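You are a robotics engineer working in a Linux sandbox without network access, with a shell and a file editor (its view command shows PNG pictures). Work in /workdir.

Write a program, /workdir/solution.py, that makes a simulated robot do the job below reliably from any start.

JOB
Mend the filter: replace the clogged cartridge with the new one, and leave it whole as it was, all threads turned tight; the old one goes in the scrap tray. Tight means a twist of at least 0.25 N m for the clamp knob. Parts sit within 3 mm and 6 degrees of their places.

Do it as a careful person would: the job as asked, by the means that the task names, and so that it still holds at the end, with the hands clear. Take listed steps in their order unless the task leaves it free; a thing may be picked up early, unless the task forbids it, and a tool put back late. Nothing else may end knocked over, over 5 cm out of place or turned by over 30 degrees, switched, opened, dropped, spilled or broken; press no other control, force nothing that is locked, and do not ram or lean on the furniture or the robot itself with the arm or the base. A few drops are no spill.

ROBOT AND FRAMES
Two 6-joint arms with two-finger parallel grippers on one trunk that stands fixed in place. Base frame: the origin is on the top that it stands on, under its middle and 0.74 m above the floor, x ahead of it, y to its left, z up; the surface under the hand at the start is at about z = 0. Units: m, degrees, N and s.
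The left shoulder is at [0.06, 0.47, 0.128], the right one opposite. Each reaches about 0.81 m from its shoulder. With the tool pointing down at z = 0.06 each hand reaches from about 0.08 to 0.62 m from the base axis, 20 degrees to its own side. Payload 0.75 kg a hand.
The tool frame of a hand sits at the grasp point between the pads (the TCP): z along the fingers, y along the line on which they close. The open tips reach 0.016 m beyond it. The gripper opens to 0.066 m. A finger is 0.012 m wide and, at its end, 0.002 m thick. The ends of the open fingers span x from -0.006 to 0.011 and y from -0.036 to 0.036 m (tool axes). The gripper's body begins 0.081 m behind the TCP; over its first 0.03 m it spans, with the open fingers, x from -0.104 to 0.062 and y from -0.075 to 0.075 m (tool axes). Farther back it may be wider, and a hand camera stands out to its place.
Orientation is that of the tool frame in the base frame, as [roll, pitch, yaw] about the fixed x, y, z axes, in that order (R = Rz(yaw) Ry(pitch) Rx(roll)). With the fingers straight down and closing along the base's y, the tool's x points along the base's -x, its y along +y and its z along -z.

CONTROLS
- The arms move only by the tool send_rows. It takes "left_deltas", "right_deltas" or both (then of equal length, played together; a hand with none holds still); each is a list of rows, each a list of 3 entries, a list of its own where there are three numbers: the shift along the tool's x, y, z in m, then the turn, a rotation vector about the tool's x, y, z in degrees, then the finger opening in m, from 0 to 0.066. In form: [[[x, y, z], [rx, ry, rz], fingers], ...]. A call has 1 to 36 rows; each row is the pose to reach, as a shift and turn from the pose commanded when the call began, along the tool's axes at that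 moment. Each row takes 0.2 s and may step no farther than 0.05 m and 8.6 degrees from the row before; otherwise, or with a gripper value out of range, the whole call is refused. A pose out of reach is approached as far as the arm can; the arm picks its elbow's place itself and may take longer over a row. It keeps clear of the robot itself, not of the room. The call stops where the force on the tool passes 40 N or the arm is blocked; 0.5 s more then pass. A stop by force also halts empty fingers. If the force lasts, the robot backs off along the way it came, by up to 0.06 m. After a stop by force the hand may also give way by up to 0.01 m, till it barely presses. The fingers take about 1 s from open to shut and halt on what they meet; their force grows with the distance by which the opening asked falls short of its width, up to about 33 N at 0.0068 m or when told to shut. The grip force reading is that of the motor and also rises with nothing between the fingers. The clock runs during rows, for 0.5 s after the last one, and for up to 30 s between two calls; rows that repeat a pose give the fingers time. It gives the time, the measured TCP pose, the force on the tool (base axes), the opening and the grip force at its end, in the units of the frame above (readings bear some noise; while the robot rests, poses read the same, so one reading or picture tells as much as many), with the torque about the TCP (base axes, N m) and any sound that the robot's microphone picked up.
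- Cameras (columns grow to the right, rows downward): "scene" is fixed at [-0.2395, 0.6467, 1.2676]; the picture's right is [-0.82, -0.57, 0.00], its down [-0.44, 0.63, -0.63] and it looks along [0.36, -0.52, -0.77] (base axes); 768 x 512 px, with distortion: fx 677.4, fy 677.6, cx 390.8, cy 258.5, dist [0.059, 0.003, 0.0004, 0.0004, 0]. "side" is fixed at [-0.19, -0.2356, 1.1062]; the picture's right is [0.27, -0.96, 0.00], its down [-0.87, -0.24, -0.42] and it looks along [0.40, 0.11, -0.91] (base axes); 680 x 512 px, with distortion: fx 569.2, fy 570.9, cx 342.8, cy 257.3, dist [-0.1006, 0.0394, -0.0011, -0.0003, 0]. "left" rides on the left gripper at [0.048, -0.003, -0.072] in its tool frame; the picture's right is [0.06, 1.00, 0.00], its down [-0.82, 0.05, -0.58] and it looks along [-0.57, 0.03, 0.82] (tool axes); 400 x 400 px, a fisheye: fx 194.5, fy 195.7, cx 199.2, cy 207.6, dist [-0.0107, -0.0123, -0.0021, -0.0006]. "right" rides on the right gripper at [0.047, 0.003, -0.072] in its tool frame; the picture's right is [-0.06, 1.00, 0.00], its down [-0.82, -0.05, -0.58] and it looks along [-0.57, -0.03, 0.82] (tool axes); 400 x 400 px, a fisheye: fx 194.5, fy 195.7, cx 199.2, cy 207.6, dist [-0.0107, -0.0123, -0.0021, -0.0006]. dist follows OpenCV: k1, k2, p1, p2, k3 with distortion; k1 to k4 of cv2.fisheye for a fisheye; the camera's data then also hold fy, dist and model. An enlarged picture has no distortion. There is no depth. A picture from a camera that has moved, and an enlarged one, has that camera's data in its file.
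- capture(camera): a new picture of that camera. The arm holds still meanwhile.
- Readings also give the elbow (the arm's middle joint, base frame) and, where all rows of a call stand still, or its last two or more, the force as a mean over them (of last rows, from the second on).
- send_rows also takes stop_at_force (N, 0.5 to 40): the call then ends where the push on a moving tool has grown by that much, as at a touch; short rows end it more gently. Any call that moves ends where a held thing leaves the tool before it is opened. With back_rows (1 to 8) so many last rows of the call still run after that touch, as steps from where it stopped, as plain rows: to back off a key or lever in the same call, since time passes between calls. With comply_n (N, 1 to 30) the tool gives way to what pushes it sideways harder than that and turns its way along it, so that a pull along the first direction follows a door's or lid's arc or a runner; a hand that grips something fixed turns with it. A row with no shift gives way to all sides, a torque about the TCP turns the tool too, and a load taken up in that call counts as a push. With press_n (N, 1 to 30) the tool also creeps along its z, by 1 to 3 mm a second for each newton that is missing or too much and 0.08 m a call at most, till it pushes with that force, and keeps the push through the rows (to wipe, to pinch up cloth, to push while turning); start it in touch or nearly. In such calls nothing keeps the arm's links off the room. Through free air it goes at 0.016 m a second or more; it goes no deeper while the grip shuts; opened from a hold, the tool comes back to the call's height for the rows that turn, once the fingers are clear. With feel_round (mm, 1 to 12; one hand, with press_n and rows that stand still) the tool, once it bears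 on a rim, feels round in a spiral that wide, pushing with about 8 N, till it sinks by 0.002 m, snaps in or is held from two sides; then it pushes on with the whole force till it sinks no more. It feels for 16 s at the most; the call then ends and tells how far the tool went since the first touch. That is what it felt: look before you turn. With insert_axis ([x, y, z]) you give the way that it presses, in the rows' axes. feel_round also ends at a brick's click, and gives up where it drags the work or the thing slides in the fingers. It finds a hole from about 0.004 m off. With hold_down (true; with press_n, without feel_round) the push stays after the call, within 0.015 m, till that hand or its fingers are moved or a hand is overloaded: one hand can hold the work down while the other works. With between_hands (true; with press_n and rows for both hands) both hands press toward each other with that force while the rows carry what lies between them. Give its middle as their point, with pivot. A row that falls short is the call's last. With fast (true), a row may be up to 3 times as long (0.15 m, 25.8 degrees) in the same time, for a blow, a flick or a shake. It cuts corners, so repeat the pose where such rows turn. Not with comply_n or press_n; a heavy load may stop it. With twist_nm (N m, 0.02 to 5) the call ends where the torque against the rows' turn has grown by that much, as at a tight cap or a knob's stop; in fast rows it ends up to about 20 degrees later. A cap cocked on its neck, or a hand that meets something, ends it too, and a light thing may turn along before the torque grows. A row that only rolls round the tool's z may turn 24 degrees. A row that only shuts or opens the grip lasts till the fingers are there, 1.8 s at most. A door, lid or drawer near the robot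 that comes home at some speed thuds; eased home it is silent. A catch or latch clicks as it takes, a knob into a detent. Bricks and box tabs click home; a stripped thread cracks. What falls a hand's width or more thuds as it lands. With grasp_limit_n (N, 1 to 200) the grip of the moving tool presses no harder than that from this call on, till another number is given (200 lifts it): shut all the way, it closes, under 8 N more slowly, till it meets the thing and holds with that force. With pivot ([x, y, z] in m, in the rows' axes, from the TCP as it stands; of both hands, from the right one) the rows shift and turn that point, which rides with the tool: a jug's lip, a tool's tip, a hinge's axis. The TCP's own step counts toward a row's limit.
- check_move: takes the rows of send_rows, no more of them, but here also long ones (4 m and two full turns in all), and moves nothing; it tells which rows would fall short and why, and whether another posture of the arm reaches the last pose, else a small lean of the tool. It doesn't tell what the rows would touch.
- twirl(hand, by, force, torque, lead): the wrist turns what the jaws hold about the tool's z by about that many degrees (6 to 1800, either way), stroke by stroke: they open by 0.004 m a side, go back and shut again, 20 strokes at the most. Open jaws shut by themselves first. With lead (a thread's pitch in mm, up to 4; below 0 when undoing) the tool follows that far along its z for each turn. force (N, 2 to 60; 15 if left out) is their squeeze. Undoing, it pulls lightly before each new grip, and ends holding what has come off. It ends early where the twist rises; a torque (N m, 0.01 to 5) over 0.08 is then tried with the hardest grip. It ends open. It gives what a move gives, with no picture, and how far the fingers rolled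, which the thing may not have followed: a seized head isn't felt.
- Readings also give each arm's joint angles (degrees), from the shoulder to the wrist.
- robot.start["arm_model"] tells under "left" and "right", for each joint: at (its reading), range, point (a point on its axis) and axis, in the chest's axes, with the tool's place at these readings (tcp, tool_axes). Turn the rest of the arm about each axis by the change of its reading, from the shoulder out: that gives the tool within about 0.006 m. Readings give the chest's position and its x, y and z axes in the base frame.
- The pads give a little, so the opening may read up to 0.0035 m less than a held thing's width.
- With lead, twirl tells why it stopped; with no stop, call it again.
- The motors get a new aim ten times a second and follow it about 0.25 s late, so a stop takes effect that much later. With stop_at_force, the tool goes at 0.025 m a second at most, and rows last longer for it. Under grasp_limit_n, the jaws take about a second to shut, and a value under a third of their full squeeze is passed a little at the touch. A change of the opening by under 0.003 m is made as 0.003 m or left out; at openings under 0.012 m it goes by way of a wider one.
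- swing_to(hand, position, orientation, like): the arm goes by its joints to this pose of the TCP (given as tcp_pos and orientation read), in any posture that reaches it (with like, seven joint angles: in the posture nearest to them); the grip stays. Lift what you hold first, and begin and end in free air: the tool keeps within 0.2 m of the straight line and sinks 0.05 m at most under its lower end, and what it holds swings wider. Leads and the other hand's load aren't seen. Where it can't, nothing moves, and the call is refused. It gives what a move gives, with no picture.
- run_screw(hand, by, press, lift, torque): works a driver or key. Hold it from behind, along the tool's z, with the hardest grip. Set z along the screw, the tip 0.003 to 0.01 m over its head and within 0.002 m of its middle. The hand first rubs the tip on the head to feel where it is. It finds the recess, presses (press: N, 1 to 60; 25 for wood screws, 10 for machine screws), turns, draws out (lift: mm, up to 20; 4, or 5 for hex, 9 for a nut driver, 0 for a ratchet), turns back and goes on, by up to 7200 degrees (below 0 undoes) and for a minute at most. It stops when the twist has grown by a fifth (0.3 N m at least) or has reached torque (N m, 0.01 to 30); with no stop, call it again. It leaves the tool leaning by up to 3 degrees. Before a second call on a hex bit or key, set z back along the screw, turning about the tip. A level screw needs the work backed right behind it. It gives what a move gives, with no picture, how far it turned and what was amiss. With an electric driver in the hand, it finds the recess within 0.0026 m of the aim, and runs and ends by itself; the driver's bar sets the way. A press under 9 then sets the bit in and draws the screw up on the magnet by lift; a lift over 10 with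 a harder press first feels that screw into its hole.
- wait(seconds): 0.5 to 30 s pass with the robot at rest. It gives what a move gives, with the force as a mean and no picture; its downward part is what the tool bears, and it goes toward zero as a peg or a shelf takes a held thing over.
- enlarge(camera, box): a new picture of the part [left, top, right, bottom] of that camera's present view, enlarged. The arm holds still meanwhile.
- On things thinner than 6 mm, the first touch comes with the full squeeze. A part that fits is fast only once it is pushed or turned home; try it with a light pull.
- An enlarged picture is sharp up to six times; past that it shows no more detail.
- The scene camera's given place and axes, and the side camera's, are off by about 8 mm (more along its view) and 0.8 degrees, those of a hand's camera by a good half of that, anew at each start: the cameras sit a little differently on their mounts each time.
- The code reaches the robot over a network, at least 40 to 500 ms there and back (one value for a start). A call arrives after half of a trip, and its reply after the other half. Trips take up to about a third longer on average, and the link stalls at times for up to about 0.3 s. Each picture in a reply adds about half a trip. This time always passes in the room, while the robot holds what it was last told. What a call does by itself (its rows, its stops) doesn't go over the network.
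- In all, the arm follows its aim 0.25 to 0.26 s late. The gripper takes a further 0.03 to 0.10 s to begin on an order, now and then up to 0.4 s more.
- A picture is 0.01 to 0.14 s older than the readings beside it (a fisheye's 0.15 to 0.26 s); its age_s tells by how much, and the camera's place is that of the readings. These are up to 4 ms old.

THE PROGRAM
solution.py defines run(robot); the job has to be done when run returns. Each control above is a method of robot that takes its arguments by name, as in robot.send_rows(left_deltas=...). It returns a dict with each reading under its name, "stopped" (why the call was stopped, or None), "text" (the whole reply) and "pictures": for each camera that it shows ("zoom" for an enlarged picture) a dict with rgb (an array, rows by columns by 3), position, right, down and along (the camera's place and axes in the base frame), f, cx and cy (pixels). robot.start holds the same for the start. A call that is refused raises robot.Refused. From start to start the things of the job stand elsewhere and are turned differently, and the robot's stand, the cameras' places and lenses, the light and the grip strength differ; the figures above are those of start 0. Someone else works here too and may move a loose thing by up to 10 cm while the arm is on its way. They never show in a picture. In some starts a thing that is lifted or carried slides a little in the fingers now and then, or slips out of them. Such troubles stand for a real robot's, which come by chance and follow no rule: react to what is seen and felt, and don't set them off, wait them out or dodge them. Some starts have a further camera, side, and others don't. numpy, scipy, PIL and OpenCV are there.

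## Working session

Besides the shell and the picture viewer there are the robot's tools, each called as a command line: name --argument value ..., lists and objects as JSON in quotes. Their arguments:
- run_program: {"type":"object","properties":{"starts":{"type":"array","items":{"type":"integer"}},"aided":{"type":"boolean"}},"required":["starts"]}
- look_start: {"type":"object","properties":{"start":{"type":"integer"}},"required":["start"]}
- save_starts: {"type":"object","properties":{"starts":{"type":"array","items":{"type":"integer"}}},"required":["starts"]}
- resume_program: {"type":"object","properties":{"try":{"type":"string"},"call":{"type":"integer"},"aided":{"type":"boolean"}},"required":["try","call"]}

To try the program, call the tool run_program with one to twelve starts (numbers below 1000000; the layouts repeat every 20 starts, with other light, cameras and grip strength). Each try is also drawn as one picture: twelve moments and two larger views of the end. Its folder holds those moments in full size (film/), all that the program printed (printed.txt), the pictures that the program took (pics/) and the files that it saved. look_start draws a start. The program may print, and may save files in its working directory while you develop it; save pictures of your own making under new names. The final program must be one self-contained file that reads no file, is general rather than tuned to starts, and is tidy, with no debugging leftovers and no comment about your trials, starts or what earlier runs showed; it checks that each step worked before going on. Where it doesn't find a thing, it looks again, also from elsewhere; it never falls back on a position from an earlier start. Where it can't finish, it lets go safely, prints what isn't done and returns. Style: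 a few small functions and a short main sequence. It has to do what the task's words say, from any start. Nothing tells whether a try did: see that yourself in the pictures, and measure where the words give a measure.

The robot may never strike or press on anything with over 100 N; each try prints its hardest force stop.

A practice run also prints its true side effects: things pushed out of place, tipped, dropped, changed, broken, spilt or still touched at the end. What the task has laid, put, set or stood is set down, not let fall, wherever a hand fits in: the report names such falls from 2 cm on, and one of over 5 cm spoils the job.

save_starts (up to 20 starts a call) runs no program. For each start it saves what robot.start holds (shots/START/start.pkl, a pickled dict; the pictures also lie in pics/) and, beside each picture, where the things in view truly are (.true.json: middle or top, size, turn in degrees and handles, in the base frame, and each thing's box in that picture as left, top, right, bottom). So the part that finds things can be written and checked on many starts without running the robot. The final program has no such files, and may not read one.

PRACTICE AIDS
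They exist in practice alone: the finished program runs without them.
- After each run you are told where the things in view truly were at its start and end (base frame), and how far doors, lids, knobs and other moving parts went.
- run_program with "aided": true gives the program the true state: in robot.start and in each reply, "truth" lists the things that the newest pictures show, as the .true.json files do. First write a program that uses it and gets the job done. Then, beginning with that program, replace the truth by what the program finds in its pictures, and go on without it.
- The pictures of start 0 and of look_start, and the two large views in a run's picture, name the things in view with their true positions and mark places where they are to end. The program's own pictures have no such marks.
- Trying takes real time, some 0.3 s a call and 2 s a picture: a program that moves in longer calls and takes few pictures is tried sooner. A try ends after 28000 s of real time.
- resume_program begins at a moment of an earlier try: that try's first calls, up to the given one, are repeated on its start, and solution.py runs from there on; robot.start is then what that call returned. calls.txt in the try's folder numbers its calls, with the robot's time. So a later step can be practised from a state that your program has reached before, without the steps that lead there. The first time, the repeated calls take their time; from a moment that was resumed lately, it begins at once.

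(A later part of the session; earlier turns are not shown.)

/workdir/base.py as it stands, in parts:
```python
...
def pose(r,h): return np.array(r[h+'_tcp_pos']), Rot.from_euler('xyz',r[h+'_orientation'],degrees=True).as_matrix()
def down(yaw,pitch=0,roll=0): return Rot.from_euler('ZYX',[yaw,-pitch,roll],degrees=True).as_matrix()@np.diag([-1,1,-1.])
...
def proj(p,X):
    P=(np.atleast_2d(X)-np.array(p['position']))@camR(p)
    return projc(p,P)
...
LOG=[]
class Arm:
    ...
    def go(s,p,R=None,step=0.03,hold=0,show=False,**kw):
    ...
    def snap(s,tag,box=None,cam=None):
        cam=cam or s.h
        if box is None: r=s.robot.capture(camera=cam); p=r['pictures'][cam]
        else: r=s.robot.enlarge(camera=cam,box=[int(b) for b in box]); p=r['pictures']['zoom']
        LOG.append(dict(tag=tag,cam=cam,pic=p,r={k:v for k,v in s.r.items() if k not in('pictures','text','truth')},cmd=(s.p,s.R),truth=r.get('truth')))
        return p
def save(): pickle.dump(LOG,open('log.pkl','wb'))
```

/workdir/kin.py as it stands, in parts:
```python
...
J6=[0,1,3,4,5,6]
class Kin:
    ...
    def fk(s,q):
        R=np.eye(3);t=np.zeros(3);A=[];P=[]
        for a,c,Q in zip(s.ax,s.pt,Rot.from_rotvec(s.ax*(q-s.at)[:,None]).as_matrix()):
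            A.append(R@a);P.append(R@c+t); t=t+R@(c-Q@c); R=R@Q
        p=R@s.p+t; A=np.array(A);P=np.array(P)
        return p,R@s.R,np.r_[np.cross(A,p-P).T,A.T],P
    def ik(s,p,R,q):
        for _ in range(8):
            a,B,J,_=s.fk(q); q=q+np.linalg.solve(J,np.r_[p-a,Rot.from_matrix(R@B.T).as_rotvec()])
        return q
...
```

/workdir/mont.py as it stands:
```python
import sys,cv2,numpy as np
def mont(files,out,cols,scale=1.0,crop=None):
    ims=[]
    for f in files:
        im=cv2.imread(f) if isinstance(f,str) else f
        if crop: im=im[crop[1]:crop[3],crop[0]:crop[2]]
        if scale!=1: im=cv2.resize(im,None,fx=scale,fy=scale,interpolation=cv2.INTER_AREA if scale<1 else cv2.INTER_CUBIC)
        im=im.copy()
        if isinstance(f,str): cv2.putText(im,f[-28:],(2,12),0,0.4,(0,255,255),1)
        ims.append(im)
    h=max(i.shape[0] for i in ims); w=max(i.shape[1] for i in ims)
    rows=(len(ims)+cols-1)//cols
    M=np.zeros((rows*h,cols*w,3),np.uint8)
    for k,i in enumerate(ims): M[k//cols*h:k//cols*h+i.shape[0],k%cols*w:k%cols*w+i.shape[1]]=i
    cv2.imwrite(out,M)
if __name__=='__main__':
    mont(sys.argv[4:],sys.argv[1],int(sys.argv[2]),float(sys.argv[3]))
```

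```bash
cd /workdir && cat > plot.py <<'E'
import cv2,numpy as np
COL=[(200,0,0),(0,0,220),(0,150,0),(0,160,220),(160,0,160),(0,0,0)]
def scat(series,title='',w=420,h=260,line=False):
    im=np.full((h,w,3),255,np.uint8); X=np.concatenate([s[0] for s in series]);Y=np.concatenate([s[1] for s in series])
    x0,x1,y0,y1=X.min(),X.max()+1e-9,Y.min(),Y.max()+1e-9
    f=lambda x,y:(int(40+(x-x0)/(x1-x0)*(w-50)),int(h-20-(y-y0)/(y1-y0)*(h-40)))
    cv2.line(im,f(x0,0),f(x1,0),(200,200,200));cv2.line(im,f(0,y0),f(0,y1),(200,200,200))
    for s,c in zip(series,COL):
        P=[f(*p) for p in zip(*s)]
        for p in P: cv2.circle(im,p,1,c,-1)
        if line: cv2.polylines(im,[np.array(P)],False,c)
    for t,p in ((f'{y1:.2f}',(0,25)),(f'{y0:.2f}',(0,h-20)),(f'{x0:.2f}',(35,h-4)),(f'{x1:.2f}',(w-45,h-4)),(title,(60,12))): cv2.putText(im,t,p,0,.4,(0,0,0))
    return im
E
cat > fr2.py <<'E'
from kin import *
from plot import scat
from mont import mont
import glob
ALL=[]
for d in sorted(glob.glob('runs/005*')):
  s=int(d.split('start')[1]); D=pickle.load(open(d+'/fr.pkl','rb'))
  for h in ('left','right'):
    K=Kin(pickle.load(open(f'shots/{s}/start.pkl','rb')),h); E=[e for e in D if e['h']==h]
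    Q=np.array([K.ik(*pose(e['r'],h),np.radians(e['r'][h+'_joint angles'])[J6]) for e in E])
    F=[K.fk(q) for q in Q]
    lev=np.array([[[np.cross(f[2][3:,j],x-f[3][j])[2]*(j<jm) for x,jm in ((f[3][2],2),(f[3][4],3),(f[0],6))] for j in range(6)] for f in F])
    p0,R0=E[0]['cmd']; G=down(0)@R0.T; p1=np.r_[p0[:2],.31 if p0[2]<.31 else .33]
    Qc=np.array([K.ik(G@(e['cmd'][0]-p0)+p1,G@e['cmd'][1],q) for e,q in zip(E,Q)])
    t3=np.array([f[2][:3].T@e['r'][h+'_ft_force'] for f,e in zip(F,E)])
    ALL.append(dict(Q=np.degrees(Q),Qc=np.degrees(Qc),lev=lev,t3=t3))
    print(s,h,np.degrees(Qc-Q)[0])
pickle.dump(ALL,open('fr_all.pkl','wb'))
ims=[scat([(np.clip(np.diff(a['Q'][:,j]),-2,2),(a['Qc']-a['Q'])[1:,j]) for a in ALL],f'j{j} lag vs move') for j in range(6)]
ims+=[scat([(a['lev'][:,j,1],(a['Qc']-a['Q'])[:,j]) for a in ALL],f'j{j} lag vs lever') for j in (1,2)]
ims+=[scat([(a['t3'][:,j],(a['Qc']-a['Q'])[:,j]) for a in ALL],f'j{j} lag vs tau') for j in (0,1,2,4)]
mont(ims,'v/a.png',3)
E
python3 fr2.py
```

```text
1 left [-0.04 -0.42 -0.86  0.06  0.14  0.09]
1 right [-0.01 -0.3  -1.04  0.01  0.24  0.3 ]
12 left [ 0.   -0.48 -0.75 -0.01  0.03  0.21]
12 right [-0.   -0.29 -1.09  0.    0.28 -0.1 ]
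8 left [ 0.05 -0.37 -0.94 -0.11  0.1   0.41]
8 right [-0.02 -0.46 -0.82  0.04  0.03  0.4 ]
```

View /workdir/v/a.png

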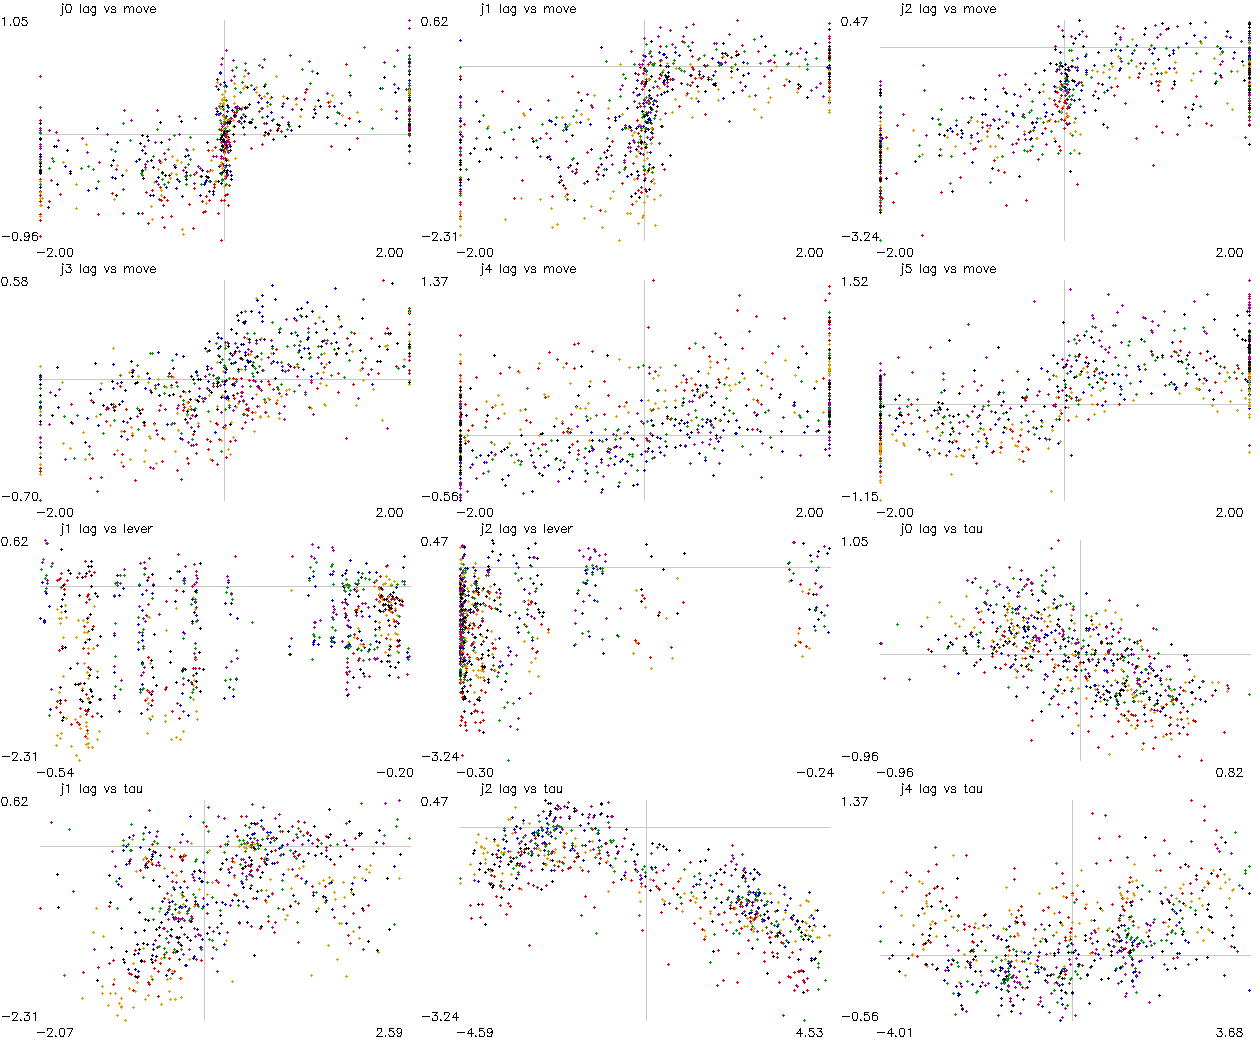

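```bash
cd /workdir && cat base.py > solution.py; cat >> solution.py <<'E'
def run(robot):
    F=np.array([.235,.1,0])
    L=Arm(robot,'left'); R=Arm(robot,'right')
    L.go(F+[0,0,.30],down(0))
    L.go(F+[0,0,.19],down(0),hold=2)
    R.go([.22,-.2,.25],down(70,40)); R.go([.225,-.03,.13],down(80,75),hold=3,show=True)
    def side(tag,X,w):
        p=R.snap(tag); u=proj(p,X)[0]; R.snap(tag,[u[0]-w,u[1]-w,u[0]+w,u[1]+w])
    side('a',F+[0,0,.19],60); side('b',F+[0,0,.13],36); side('c',F+[0,0,.04],45)
    L.go(F+[0,0,.19],down(-90),hold=2)
    side('d',F+[0,0,.21],60)
    L.go([.2,.3,.22],down(-50),hold=2)
    L.snap('t',[100,150,170,220]);L.snap('t',[230,155,300,225]);L.snap('t',[110,120,290,300])
    L.g=.02; L.go(L.p,hold=2); L.snap('t',[160,150,240,230])
    L.snap('t',[190,170,220,200])
    for e in LOG: print(e['tag'],e['pic']['f'],e['pic']['cx'],e['pic']['cy'])
    save()
E
cat > showlog.py <<'E'
import sys,pickle,glob,cv2
from mont import mont
d=sys.argv[1] if len(sys.argv)>1 else sorted(glob.glob('runs/*'))[-1]
L=pickle.load(open(d+'/log.pkl','rb'))
ims=[]
for i,e in enumerate(L):
    if len(sys.argv)>2 and not eval(sys.argv[2]): continue
    im=e['pic']['rgb'][...,::-1].copy(); cv2.putText(im,f"{i} {e['tag']}",(2,14),0,.5,(0,0,255)); ims.append(im)
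mont(ims,'v/a.png',5 if len(ims)>8 else 4)
E
```

```text
(no output)
```

run_program --starts '[12]' --aided true

```text
start 12: the program ran to its end; ended at 21 s after 20 calls; force stops 0; side effects: none; picture: runs/006_start12/film.png
truly, at the start (base frame, m): new cartridge middle [0.138, 0.077, 0.036], turned 120.0 degrees; strainer hood middle [0.235, 0.1, 0.092], turned -90.0 degrees; spacer ring middle [0.235, 0.1, 0.115], turned -90.0 degrees; filter bowl middle [0.235, 0.1, 0.082], turned -90.0 degrees; clamp knob middle [0.235, 0.1, 0.144], turned -90.0 degrees; clogged cartridge middle [0.235, 0.1, 0.066], turned -90.0 degrees; scrap tray top [0.178, -0.104, 0.004], turned -34.0 degrees; leaflet middle [0.554, 0.129, 0.133], turned -86.0 degrees; scrap tray middle [0.178, -0.104, 0.018], turned -34.0 degrees
truly, at the end (base frame, m): new cartridge middle [0.138, 0.077, 0.036], turned 120.0 degrees; strainer hood middle [0.235, 0.1, 0.092], turned -90.0 degrees; spacer ring middle [0.235, 0.1, 0.115], turned -90.0 degrees; filter bowl middle [0.235, 0.1, 0.082], turned -90.0 degrees; clamp knob middle [0.235, 0.1, 0.144], turned -90.0 degrees; clogged cartridge middle [0.235, 0.1, 0.066], turned -90.0 degrees; scrap tray top [0.178, -0.104, 0.004], turned -34.0 degrees; scrap tray middle [0.178, -0.104, 0.018], turned -34.0 degrees; leaflet middle [0.554, 0.129, 0.133], turned -86.0 degrees
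cmd [ 0.225 -0.03   0.13 ] err [ 2.3 -5.8 -7.5] [-1.5 -0.4 -0.5] [-2.6, -6.4, 2.4] 0.0661 None
a 194.5 199.2 207.6
a 586.3 133.0 148.8
b 194.5 199.2 207.6
b 1008.2 104.6 397.8
c 194.5 199.2 207.6
c 517.7 146.1 592.7
d 194.5 199.2 207.6
d 571.7 132.8 100.4
t 928.2 540.4 323.6
t 929.7 -149.1 296.4
t 363.8 197.8 193.5
t 928.2 195.8 288.8
t 1492.2 154.8 374.8
```

```bash
cd /workdir && python3 showlog.py runs/006_start12 "i==0 or 'dist' not in e['pic']"
```

```text
(no output)
```

View /workdir/v/a.png

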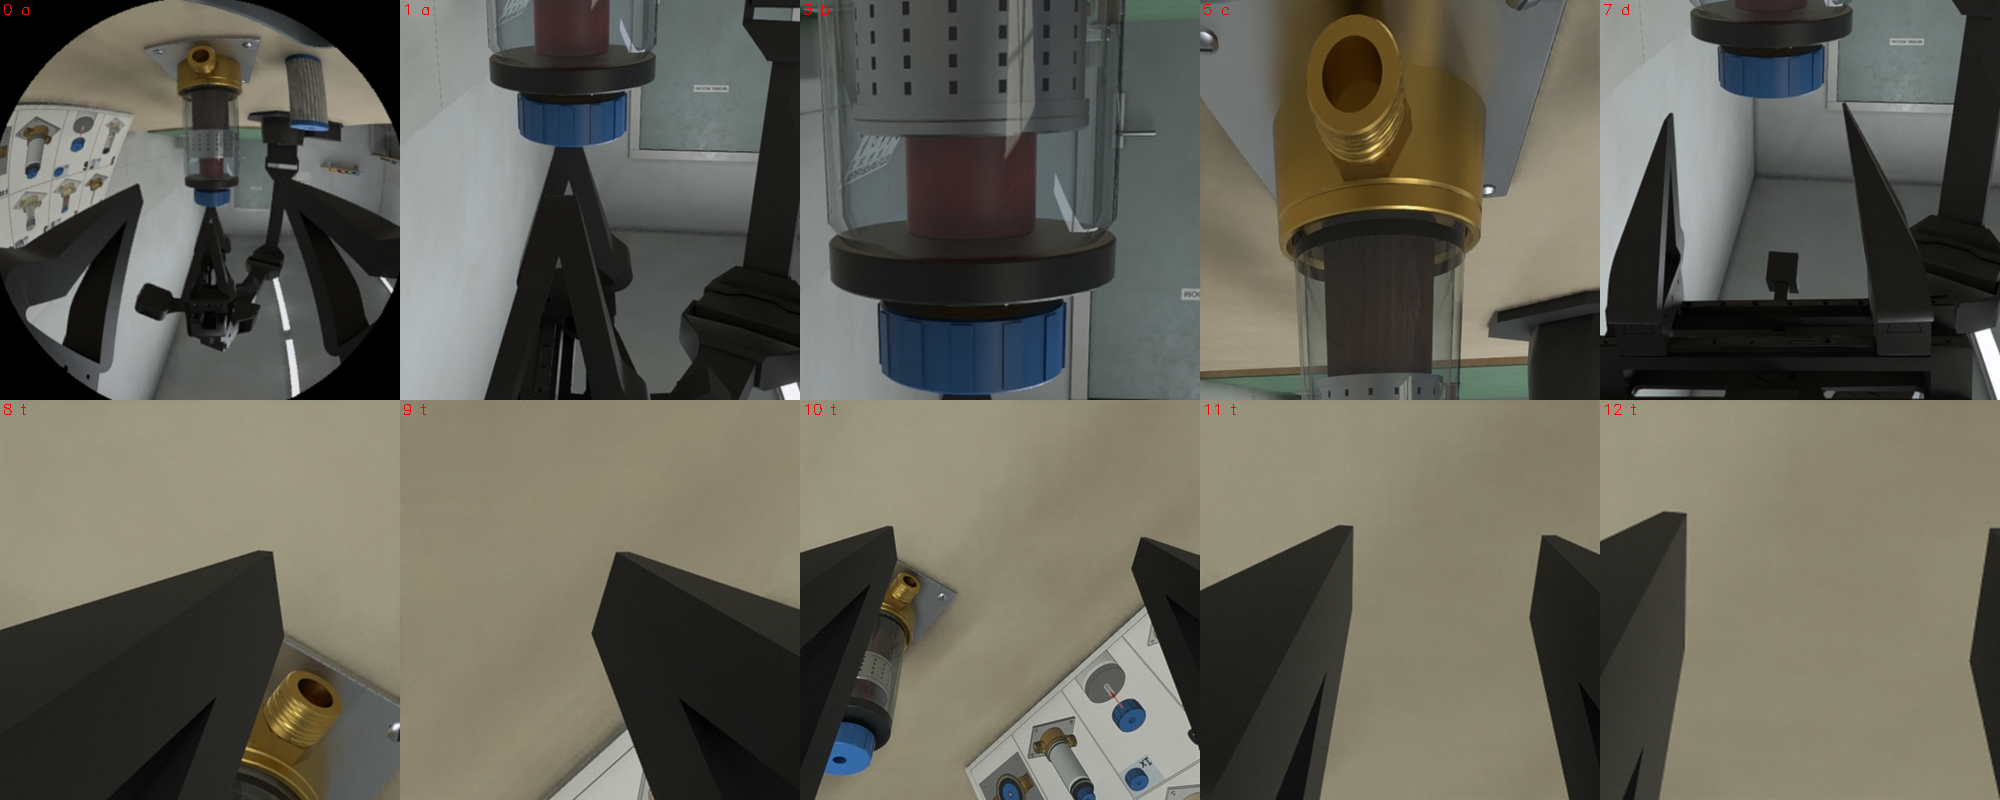

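```bash
cd /workdir && mkdir -p src && cat > src/a_core.py <<'E'
import cv2
import numpy as np
from scipy import ndimage
from scipy.optimize import least_squares
from scipy.spatial.transform import Rotation

UP = np.array([0.0, 0.0, 1.0])
OPEN = 0.066


class Failed(Exception):
    """A step could not be done."""


def unit(v):
    return v / np.linalg.norm(v, axis=-1, keepdims=True)


def turn(vector):
    return Rotation.from_rotvec(vector).as_matrix()


def turn_between(a, b):
    return Rotation.from_matrix(b @ a.T).as_rotvec()


def at(point, z):
    return np.array([point[0], point[1], z])


def downward(heading):
    return turn(heading * UP) @ np.diag([-1.0, 1.0, -1.0])


class View:
    """An undistorted picture with the place and axes of its camera."""

    def __init__(self, picture, origin=None, axes=None):
        self.rgb = np.asarray(picture["rgb"], np.float32)
        self.f, self.centre = picture["f"], np.array([picture["cx"], picture["cy"]]) - 0.5
        self.origin, self.axes = camera_pose(picture) if origin is None else (origin, axes)

    def pixels(self, points):
        local = (points - self.origin) @ self.axes
        return self.centre + self.f * local[..., :2] / np.maximum(local[..., 2:], 1e-3)

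    def rays(self, pixels):
        xy = (pixels - self.centre) / self.f
        return unit(np.concatenate([xy, np.ones_like(xy[..., :1])], -1)) @ self.axes.T

    def colours(self, pixels):
        return cv2.remap(self.rgb, pixels.astype(np.float32), None, cv2.INTER_LINEAR, borderMode=cv2.BORDER_REPLICATE)

    def shows(self, pixels):
        return np.all((pixels > 1) & (pixels < np.array(self.rgb.shape[1::-1]) - 2), -1)


def camera_pose(picture):
    axes = np.array([picture["right"], picture["down"], picture["along"]]).T
    return np.array(picture["position"]), Rotation.from_matrix(axes).as_matrix()


def enlarge(robot, camera, local):
    """An enlarged picture that covers the points, given in the camera's axes."""
    lens = robot.start["pictures"][camera]
    off = np.hypot(local[:, 0], local[:, 1]) + 1e-9
    angle = np.arctan2(off, local[:, 2])
    reach = angle if lens.get("model") == "fisheye" else np.tan(np.minimum(angle, 1.2))
    pixels = local[:, :2] * (lens["f"] * reach / off)[:, None] + [lens["cx"], lens["cy"]]
    size = np.array(np.shape(lens["rgb"])[1::-1])
    low = np.clip(pixels.min(0), 0, size - 24)
    high = np.clip(pixels.max(0), low + 24, size)
    return robot.enlarge(camera=camera, box=[int(v) for v in (*low, *high)])["pictures"]["zoom"]


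def ball(centre, radius):
    corners = np.mgrid[-1:2, -1:2, -1:2].reshape(3, -1).T
    return centre + radius * unit(corners[corners.any(1)])


JOINTS = [0, 1, 3, 4, 5, 6]
SAG = np.radians([0, -0.5, -0.9, 0, 0.1, 0])
FRICTION = np.radians([0.3, 0.5, 0.55, 0.12, 0.12, 0.35])


class Arm:
    def __init__(self, robot, side):
        self.robot, self.side, self.opening = robot, side, OPEN
        model, chest = robot.start["arm_model"][side], np.array(robot.start["chest position"])
        self.home = np.radians(model["at"])[JOINTS]
        self.limits = np.radians(model["range"])[JOINTS]
        self.pivots = np.array(model["point"])[JOINTS] + chest
        self.hinges = unit(np.array(model["axis"])[JOINTS])
        self.home_pose = np.array(model["tcp"]) + chest, Rotation.from_matrix(np.array(model["tool_axes"]).T).as_matrix()
        origin, axes = camera_pose(robot.start["pictures"][side])
        self.mount = (origin - self.home_pose[0]) @ self.home_pose[1], self.home_pose[1].T @ axes
        self.error = np.zeros(12)
        self.q, self.aim = self.home, self.home + SAG
        self.read(robot.start)

    def chain(self, q):
        R, t, hinges, pivots = np.eye(3), np.zeros(3), [], []
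        for hinge, pivot, step in zip(self.hinges, self.pivots, turn(self.hinges * (q - self.home)[:, None])):
            hinges.append(R @ hinge)
            pivots.append(R @ pivot + t)
            R, t = R @ step, t + R @ (pivot - step @ pivot)
        p = R @ self.home_pose[0] + t
        return p, R @ self.home_pose[1], np.hstack([np.cross(hinges, p - pivots), hinges]).T

    def solve(self, p, R, q):
        for _ in range(40):
            now, axes, jacobian = self.chain(q)
            miss = np.r_[p - now, turn_between(axes, R)]
            if np.abs(miss).max() < 1e-6:
                return q
            step = np.linalg.solve(jacobian.T @ jacobian + 1e-6 * np.eye(6), jacobian.T @ miss)
            q = q + step * min(1, 0.4 / np.abs(step).max())
        raise Failed(f"the {self.side} hand cannot reach {np.round(p, 3)}")

    def joints(self, p, R, near=None):
        return self.solve(p, R, (self.q if near is None else near) + self.error[:6]) - self.error[:6]

    def pose(self):
        return self.chain(self.q + self.error[:6])[:2]

    def camera(self, q, error):
        p, R, _ = self.chain(q + error[:6])
        return p + R @ (self.mount[0] + error[6:9]), R @ turn(error[9:12]) @ self.mount[1]

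    def heading(self, point):
        return np.arctan2(point[1] - self.pivots[1][1], point[0] - self.pivots[1][0])

    def read(self, reply):
        get = lambda name: reply[f"{self.side}_{name}"]
        R = Rotation.from_euler("xyz", get("orientation"), degrees=True).as_matrix()
        self.q = self.solve(np.array(get("tcp_pos")), R, np.radians(get("joint angles"))[JOINTS])
        self.force, self.moment = np.array(get("ft_force")), np.array(get("moment"))
        self.width, self.stopped, self.reply = get("gripper_width"), reply["stopped"], reply

    def send(self, aims, free=True, **options):
        p0, R0, _ = self.chain(self.aim)
        rows = []
        for aim in aims:
            p, R, _ = self.chain(aim)
            rows.append([((p - p0) @ R0).tolist(), np.degrees(turn_between(R0, R) @ R0).tolist(), self.opening])
        before = self.q
        self.read(self.robot.send_rows(**{f"{self.side}_deltas": rows}, **options))
        self.aim = aims[-1]
        if self.stopped:
            self.aim = self.q + SAG
        elif free:
            moved = self.q - before
            lead = np.clip(self.aim - self.q - SAG, -1.5 * FRICTION, 1.5 * FRICTION)
            self.aim = self.q + SAG + np.where(np.abs(moved) > 0.003, (lead + FRICTION * np.sign(moved)) / 2, lead)

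    def move(self, p, R=None, speed=0.15, free=True, **options):
        p0, R0 = self.pose()
        spin = turn_between(R0, R0 if R is None else R)
        count = int(np.ceil(max(np.linalg.norm(p - p0) / (0.2 * speed), np.linalg.norm(spin) / 0.115, 1)))
        q, lead, aims = self.q, self.aim - self.q - SAG, []
        for share in np.arange(1, count + 1) / count:
            q, last = self.joints(p0 + share * (p - p0), turn(share * spin) @ R0, q), q
            lead = lead + np.minimum(np.abs(q - last) / 0.002, 0.8) * (FRICTION * np.sign(q - last) - lead)
            aims.append(q + SAG + lead)
        aims.append(aims[-1])
        while aims:
            self.send(aims[:36], free and len(aims) <= 36, **options)
            aims = [] if self.stopped else aims[36:]

    def settle(self, p, R, tip=np.zeros(3), within=0.0004):
        goal = p + R @ tip
        for _ in range(12):
            now, axes, jacobian = self.chain(self.q + self.error[:6])
            miss = goal - now - axes @ tip
            step = self.joints(p, R) - self.q
            coarse = np.abs(step) > np.radians([0.2, 0.2, 0.2, 0, 0, 1.0])
            coarse[3:5] = False
            if not coarse.any() and np.hypot(*miss[:2]) < within:
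                return True
            levers = jacobian[:3] + np.cross(jacobian[3:].T, axes @ tip).T
            step = step * coarse
            step[3:5] = np.linalg.solve(levers[:2, 3:5], (miss - levers @ step)[:2])
            slack = np.maximum(FRICTION - np.sign(step) * (self.aim - self.q - SAG), 0) * np.sign(step)
            self.send([self.aim + step + np.minimum(np.abs(step) / 0.002, 0.7) * slack])
        return False

    def look(self, points):
        origin, axes = self.camera(self.q, self.error)
        return View(enlarge(self.robot, self.side, (points - origin) @ axes), origin, axes)
E
cat > src/dev.py <<'E'

# ---- development wrapper
import pickle, time, traceback
LOG=[]; CALLS=[]; TAG=['']; TRUTH={}
def note(*a):
    open('trace.txt','a').write(' '.join(np.array2string(x,precision=4,suppress_small=True) if isinstance(x,np.ndarray) else str(x) for x in a)+'\n')
class Spy:
    def __init__(s,robot): s.robot=robot; s.start=robot.start; s.Refused=robot.Refused; s.n=0; s.see(robot.start)
    def see(s,r):
        for t in r.get('truth',[]): TRUTH[t['name']]=t
    def __getattr__(s,name):
        def call(**kw):
            r=getattr(s.robot,name)(**kw); s.n+=1; s.see(r)
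            CALLS.append(dict(n=s.n,name=name,tag=TAG[0],kw=kw,r={k:v for k,v in r.items() if k!='pictures'}))
            if r.get('stopped'): note(s.n,name,'STOPPED',r['stopped'])
            return r
        return call
_look=Arm.look
def look(self,points):
    v=_look(self,points)
    LOG.append(dict(tag=TAG[0],n=self.robot.n,cam=self.side,pic=dict(rgb=v.rgb.astype(np.uint8),f=v.f,cx=v.centre[0]+.5,cy=v.centre[1]+.5),origin=v.origin,axes=v.axes,q=self.q,error=self.error.copy(),pose=self.pose(),width=self.width,truth=dict(TRUTH)))
    return v
Arm.look=look
_run=run
def run(robot):
    try: _run(Spy(robot))
    except Exception: print(traceback.format_exc()[-900:])
    pickle.dump(LOG,open('log.pkl','wb')); pickle.dump(CALLS,open('calls.pkl','wb'))
    pickle.dump(robot.start,open('start.pkl','wb'))
E
cat > t1.py <<'E'

def run(robot):
    F=np.array(TRUTH['clamp knob']['centre'])*[1,1,0]
    A=Arm(robot,'left' if F[1]>0 else 'right'); h=A.heading(F); K=at(F,.154)
    A.move(at(F,.29),downward(h))
    sg=np.sign(F[1])
    for yaw,tx,ty,d,side in [(0,0,0,.11,0),(0,0,0,.05,0),(45,0,0,.05,0),(-45,0,0,.05,0),(0,18,0,.06,0),(0,-18,0,.06,0),(0,0,18,.06,0),(0,0,-18,.06,0),(30,0,0,.08,.05),(-30,12,-12,.05,.03),(30,-12,-12,.08,0),(0,0,0,.04,.04),(0,0,0,.075,0),(0,0,0,.035,0)]:
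        R=downward(h)@turn(np.radians([tx,ty,0]))@turn(np.radians([0,0,yaw]))
        A.move(K-R@[side,0,d],R); TAG[0]='cal'; A.look(ball(K,.032))
    rng=np.random.default_rng(0)
    for k in range(10):
        p=at(F,.22)+rng.uniform(-1,1,3)*[.02,.05,.02]; R=downward(h); A.move(p,R); e0=A.pose()[0]-p; n=robot.n
        ok=A.settle(p,R); note(ok,robot.n-n,e0*1e3,(A.pose()[0]-p)*1e3,np.degrees(turn_between(R,A.pose()[1])))
    p=np.array([.1,.27*sg,.24]); A.move(p,downward(A.heading(p)));p=np.array([.02,.27*sg,.24]); A.move(p,downward(A.heading(p))); A.move(at(p,.06))
    for g in (.066,.04,.015):
        A.opening=g; A.send([A.aim]*3); p,R=A.pose(); TAG[0]='fing'
        A.look(p+np.array([[0,-.036,0],[0,.036,0],[0,0,.02]])@R.T)
E
cat src/a_core.py t1.py src/dev.py > solution.py
```

```text
(no output)
```

run_program --starts '[0,2,12,19,4]' --aided true

```text
start 0: the program ran to its end; ended at 109 s after 114 calls; force stops 0; side effects: none; picture: runs/007_start0/film.png
truly, at the start (base frame, m): new cartridge middle [0.152, 0.015, 0.036], turned -60.0 degrees; strainer hood middle [0.185, 0.15, 0.092], turned -90.0 degrees; spacer ring middle [0.185, 0.15, 0.115], turned -90.0 degrees; filter bowl middle [0.185, 0.15, 0.082], turned -90.0 degrees; clamp knob middle [0.185, 0.15, 0.144], turned -90.0 degrees; clogged cartridge middle [0.185, 0.15, 0.066], turned -90.0 degrees; scrap tray top [0.131, -0.143, 0.004], turned -175.0 degrees; leaflet middle [0.492, 0.201, 0.133], turned -97.0 degrees
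truly, at the end (base frame, m): new cartridge middle [0.152, 0.015, 0.036], turned -60.0 degrees; strainer hood middle [0.185, 0.15, 0.092], turned -90.0 degrees; spacer ring middle [0.185, 0.15, 0.115], turned -90.0 degrees; filter bowl middle [0.185, 0.15, 0.082], turned -90.0 degrees; clamp knob middle [0.185, 0.15, 0.144], turned -90.0 degrees; clogged cartridge middle [0.185, 0.15, 0.066], turned -90.0 degrees; scrap tray top [0.131, -0.143, 0.004], turned -175.0 degrees; scrap tray middle [0.131, -0.143, 0.018], turned -175.0 degrees

start 2: the program ran to its end; ended at 126 s after 128 calls; force stops 0; side effects: none; picture: runs/007_start2/film.png
truly, at the start (base frame, m): new cartridge middle [0.141, 0.125, 0.036], turned 161.0 degrees; strainer hood middle [0.285, 0.15, 0.092], turned -90.0 degrees; filter bowl middle [0.285, 0.15, 0.082], turned -90.0 degrees; clamp knob middle [0.285, 0.15, 0.144], turned -90.0 degrees; clogged cartridge middle [0.285, 0.15, 0.066], turned -90.0 degrees; scrap tray top [0.295, -0.185, 0.004], turned -90.0 degrees; leaflet middle [0.49, 0.196, 0.133], turned -92.0 degrees; scrap tray middle [0.295, -0.185, 0.018], turned -90.0 degrees
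truly, at the end (base frame, m): new cartridge middle [0.141, 0.125, 0.036], turned 161.0 degrees; strainer hood middle [0.285, 0.15, 0.092], turned -90.0 degrees; filter bowl middle [0.285, 0.15, 0.082], turned -90.0 degrees; clamp knob middle [0.285, 0.15, 0.144], turned -90.0 degrees; clogged cartridge middle [0.285, 0.15, 0.066], turned -90.0 degrees; scrap tray top [0.295, -0.185, 0.004], turned -90.0 degrees; scrap tray middle [0.295, -0.185, 0.018], turned -90.0 degrees; leaflet middle [0.49, 0.196, 0.133], turned -92.0 degrees

start 12: the program ran to its end; ended at 127 s after 122 calls; force stops 0; side effects: none; picture: runs/007_start12/film.png
truly, at the start (base frame, m): new cartridge middle [0.138, 0.077, 0.036], turned 120.0 degrees; strainer hood middle [0.235, 0.1, 0.092], turned -90.0 degrees; spacer ring middle [0.235, 0.1, 0.115], turned -90.0 degrees; filter bowl middle [0.235, 0.1, 0.082], turned -90.0 degrees; clamp knob middle [0.235, 0.1, 0.144], turned -90.0 degrees; clogged cartridge middle [0.235, 0.1, 0.066], turned -90.0 degrees; scrap tray top [0.178, -0.104, 0.004], turned -34.0 degrees; leaflet middle [0.554, 0.129, 0.133], turned -86.0 degrees; scrap tray middle [0.178, -0.104, 0.018], turned -34.0 degrees
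truly, at the end (base frame, m): new cartridge middle [0.138, 0.077, 0.036], turned 120.0 degrees; strainer hood middle [0.235, 0.1, 0.092], turned -90.0 degrees; spacer ring middle [0.235, 0.1, 0.115], turned -90.0 degrees; filter bowl middle [0.235, 0.1, 0.082], turned -90.0 degrees; clamp knob middle [0.235, 0.1, 0.144], turned -90.0 degrees; clogged cartridge middle [0.235, 0.1, 0.066], turned -90.0 degrees; scrap tray top [0.178, -0.104, 0.004], turned -34.0 degrees; scrap tray middle [0.178, -0.104, 0.018], turned -34.0 degrees

start 19: the program ran to its end; ended at 126 s after 112 calls; force stops 0; side effects: none; picture: runs/007_start19/film.png
truly, at the start (base frame, m): new cartridge middle [0.148, 0.027, 0.036], turned -74.0 degrees; strainer hood middle [0.115, -0.1, 0.092], turned 90.0 degrees; spacer ring middle [0.115, -0.1, 0.115], turned 90.0 degrees; filter bowl middle [0.115, -0.1, 0.082], turned 90.0 degrees; clamp knob middle [0.115, -0.1, 0.144], turned 90.0 degrees; clogged cartridge middle [0.115, -0.1, 0.066], turned 90.0 degrees; scrap tray top [0.105, 0.235, 0.004], turned 90.0 degrees; scrap tray middle [0.105, 0.235, 0.018], turned 90.0 degrees
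truly, at the end (base frame, m): new cartridge middle [0.148, 0.027, 0.036], turned -74.0 degrees; strainer hood middle [0.115, -0.1, 0.092], turned 90.0 degrees; spacer ring middle [0.115, -0.1, 0.115], turned 90.0 degrees; filter bowl middle [0.115, -0.1, 0.082], turned 90.0 degrees; clamp knob middle [0.115, -0.1, 0.144], turned 90.0 degrees; clogged cartridge middle [0.115, -0.1, 0.066], turned 90.0 degrees; scrap tray top [0.105, 0.235, 0.004], turned 90.0 degrees; leaflet middle [-0.172, -0.025, 0.133], turned 87.0 degrees; scrap tray middle [0.105, 0.235, 0.018], turned 90.0 degrees

start 4: the program ran to its end; ended at 104 s after 107 calls; force stops 0; side effects: none; picture: runs/007_start4/film.png
truly, at the start (base frame, m): new cartridge middle [0.152, 0.035, 0.036], turned -121.0 degrees; strainer hood middle [0.285, 0.15, 0.092], turned -90.0 degrees; filter bowl middle [0.285, 0.15, 0.082], turned -90.0 degrees; clamp knob middle [0.285, 0.15, 0.144], turned -90.0 degrees; clogged cartridge middle [0.285, 0.15, 0.066], turned -90.0 degrees; scrap tray top [0.295, -0.185, 0.004], turned -90.0 degrees; leaflet middle [0.518, 0.197, 0.133], turned -100.0 degrees; scrap tray middle [0.295, -0.185, 0.018], turned -90.0 degrees
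truly, at the end (base frame, m): new cartridge middle [0.152, 0.035, 0.036], turned -121.0 degrees; strainer hood middle [0.285, 0.15, 0.092], turned -90.0 degrees; filter bowl middle [0.285, 0.15, 0.082], turned -90.0 degrees; clamp knob middle [0.285, 0.15, 0.144], turned -90.0 degrees; clogged cartridge middle [0.285, 0.15, 0.066], turned -90.0 degrees; scrap tray top [0.295, -0.185, 0.004], turned -90.0 degrees; scrap tray middle [0.295, -0.185, 0.018], turned -90.0 degrees
```

```bash
cd /workdir && cat runs/007_start{0,19}/trace.txt | sed -E 's/([0-9]\.[0-9]{1})[0-9]* */\1 /g'; cat runs/007*/trace.txt | cut -d' ' -f1,2 | tr '\n' ' '; python3 - <<'E'
import pickle
from mont import mont
ims=[]
for s in (0,2,19,4):
    L=pickle.load(open(f'runs/007_start{s}/log.pkl','rb'))
    ims+=[L[k]['pic']['rgb'][...,::-1] for k in (0,3,6,11,14) if k<len(L)]
mont(ims,'v/a.png',5,.7)
E
```

```text
True 10 [ 0.8 1.6 -1.4 ] [-0.1 -0.1 -0.1 ] [-0.1 -0.1 0.2 ]
True 9 [-0.9 -0.5 2.3 ] [ 0.1 0.0 -0.4 ] [0.3 0.0 0.0 ]
True 1 [-1.1 0.2 -2.4 ] [ 0.0 -0.3 0.3 ] [-0.1 -0.2 -0.1 ]
True 3 [-0.0 1.1 -0.8 ] [-0.0 -0.0 -0.9 ] [-0.0 0.1 -0.1 ]
False 12 [-0.2 -1.6 -2.6 ] [ 1.2 -1.1 0.0 ] [-0.4 0.1 0.5 ]
True 8 [ 2.5 -0.1 1.1 ] [-0.2 0.2 -0.4 ] [ 0.0 -0.0 -0.3 ]
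True 11 [-1.6 -0.6 -1.1 ] [-0.3 0.0 -1.0 ] [0.0 0.1 0.8 ]
True 2 [-0.0 1.9 1.8 ] [-0.2 -0.0 0.9 ] [-0.2 0.2 -0.3 ]
True 5 [ 0.9 0.0 -1.5 ] [-0.0 0.0 0.9 ] [-0.1 -0.0 -0.2 ]
True 5 [ 1.5 -0.9 0.7 ] [-0.2 -0.0 0.9 ] [-0.0 -0.1 -0.5 ]
True 5 [-0.9 0.5 0.0 ] [-0.0 -0.1 -1.5 ] [-0.1 0.2 -0.1 ]
True 7 [ 0.5 0.6 -0.8 ] [ 0.3 -0.1 -0.4 ] [-0.1 0.1 -0.3 ]
False 12 [-0.4 0.3 -2.1 ] [ 0.0 1.0 -2.1 ] [-0.0 -0.0 0.2 ]
True 8 [-0.2 0.6 1.1 ] [ 0.0 0.0 -0.0 ] [ 0.1 0.1 -0.1 ]
True 3 [ 0.5 -0.8 1.1 ] [-0.1 0.3 0.0 ] [0.0 0.1 0.0 ]
True 0 [ 0.1 -0.3 -0.4 ] [ 0.1 -0.3 -0.4 ] [-0.1 0.1 0.0 ]
True 4 [-1.2 0.9 -0.7 ] [ 0.2 -0.2 0.3 ] [-0.0 -0.2 0.1 ]
False 12 [-1.3 -0.2 0.5 ] [0.3 0.2 0.2 ] [-0.0 -0.2 -0.3 ]
False 12 [-1.2 1.2 0.8 ] [-0.1 0.5 -0.8 ] [-0.1 -0.1 0.5 ]
True 1 [-0.0 -1.5 -1.0 ] [ 0.0 0.0 -0.7 ] [-0.1 -0.0 -0.1 ]
True 10 True 9 True 1 True 3 False 12 True 8 True 11 True 2 True 5 True 5 True 1 False 12 True 3 True 1 False 12 True 8 True 10 False 12 False 12 True 3 True 5 True 7 False 12 True 8 True 3 True 0 True 4 False 12 False 12 True 1 False 12 True 7 True 0 False 12 False 12 True 6 True 5 True 5 True 9 False 12 True 2 True 3 True 5 True 3 False 12 True 9 True 4 True 2 False 12 True 7 
```

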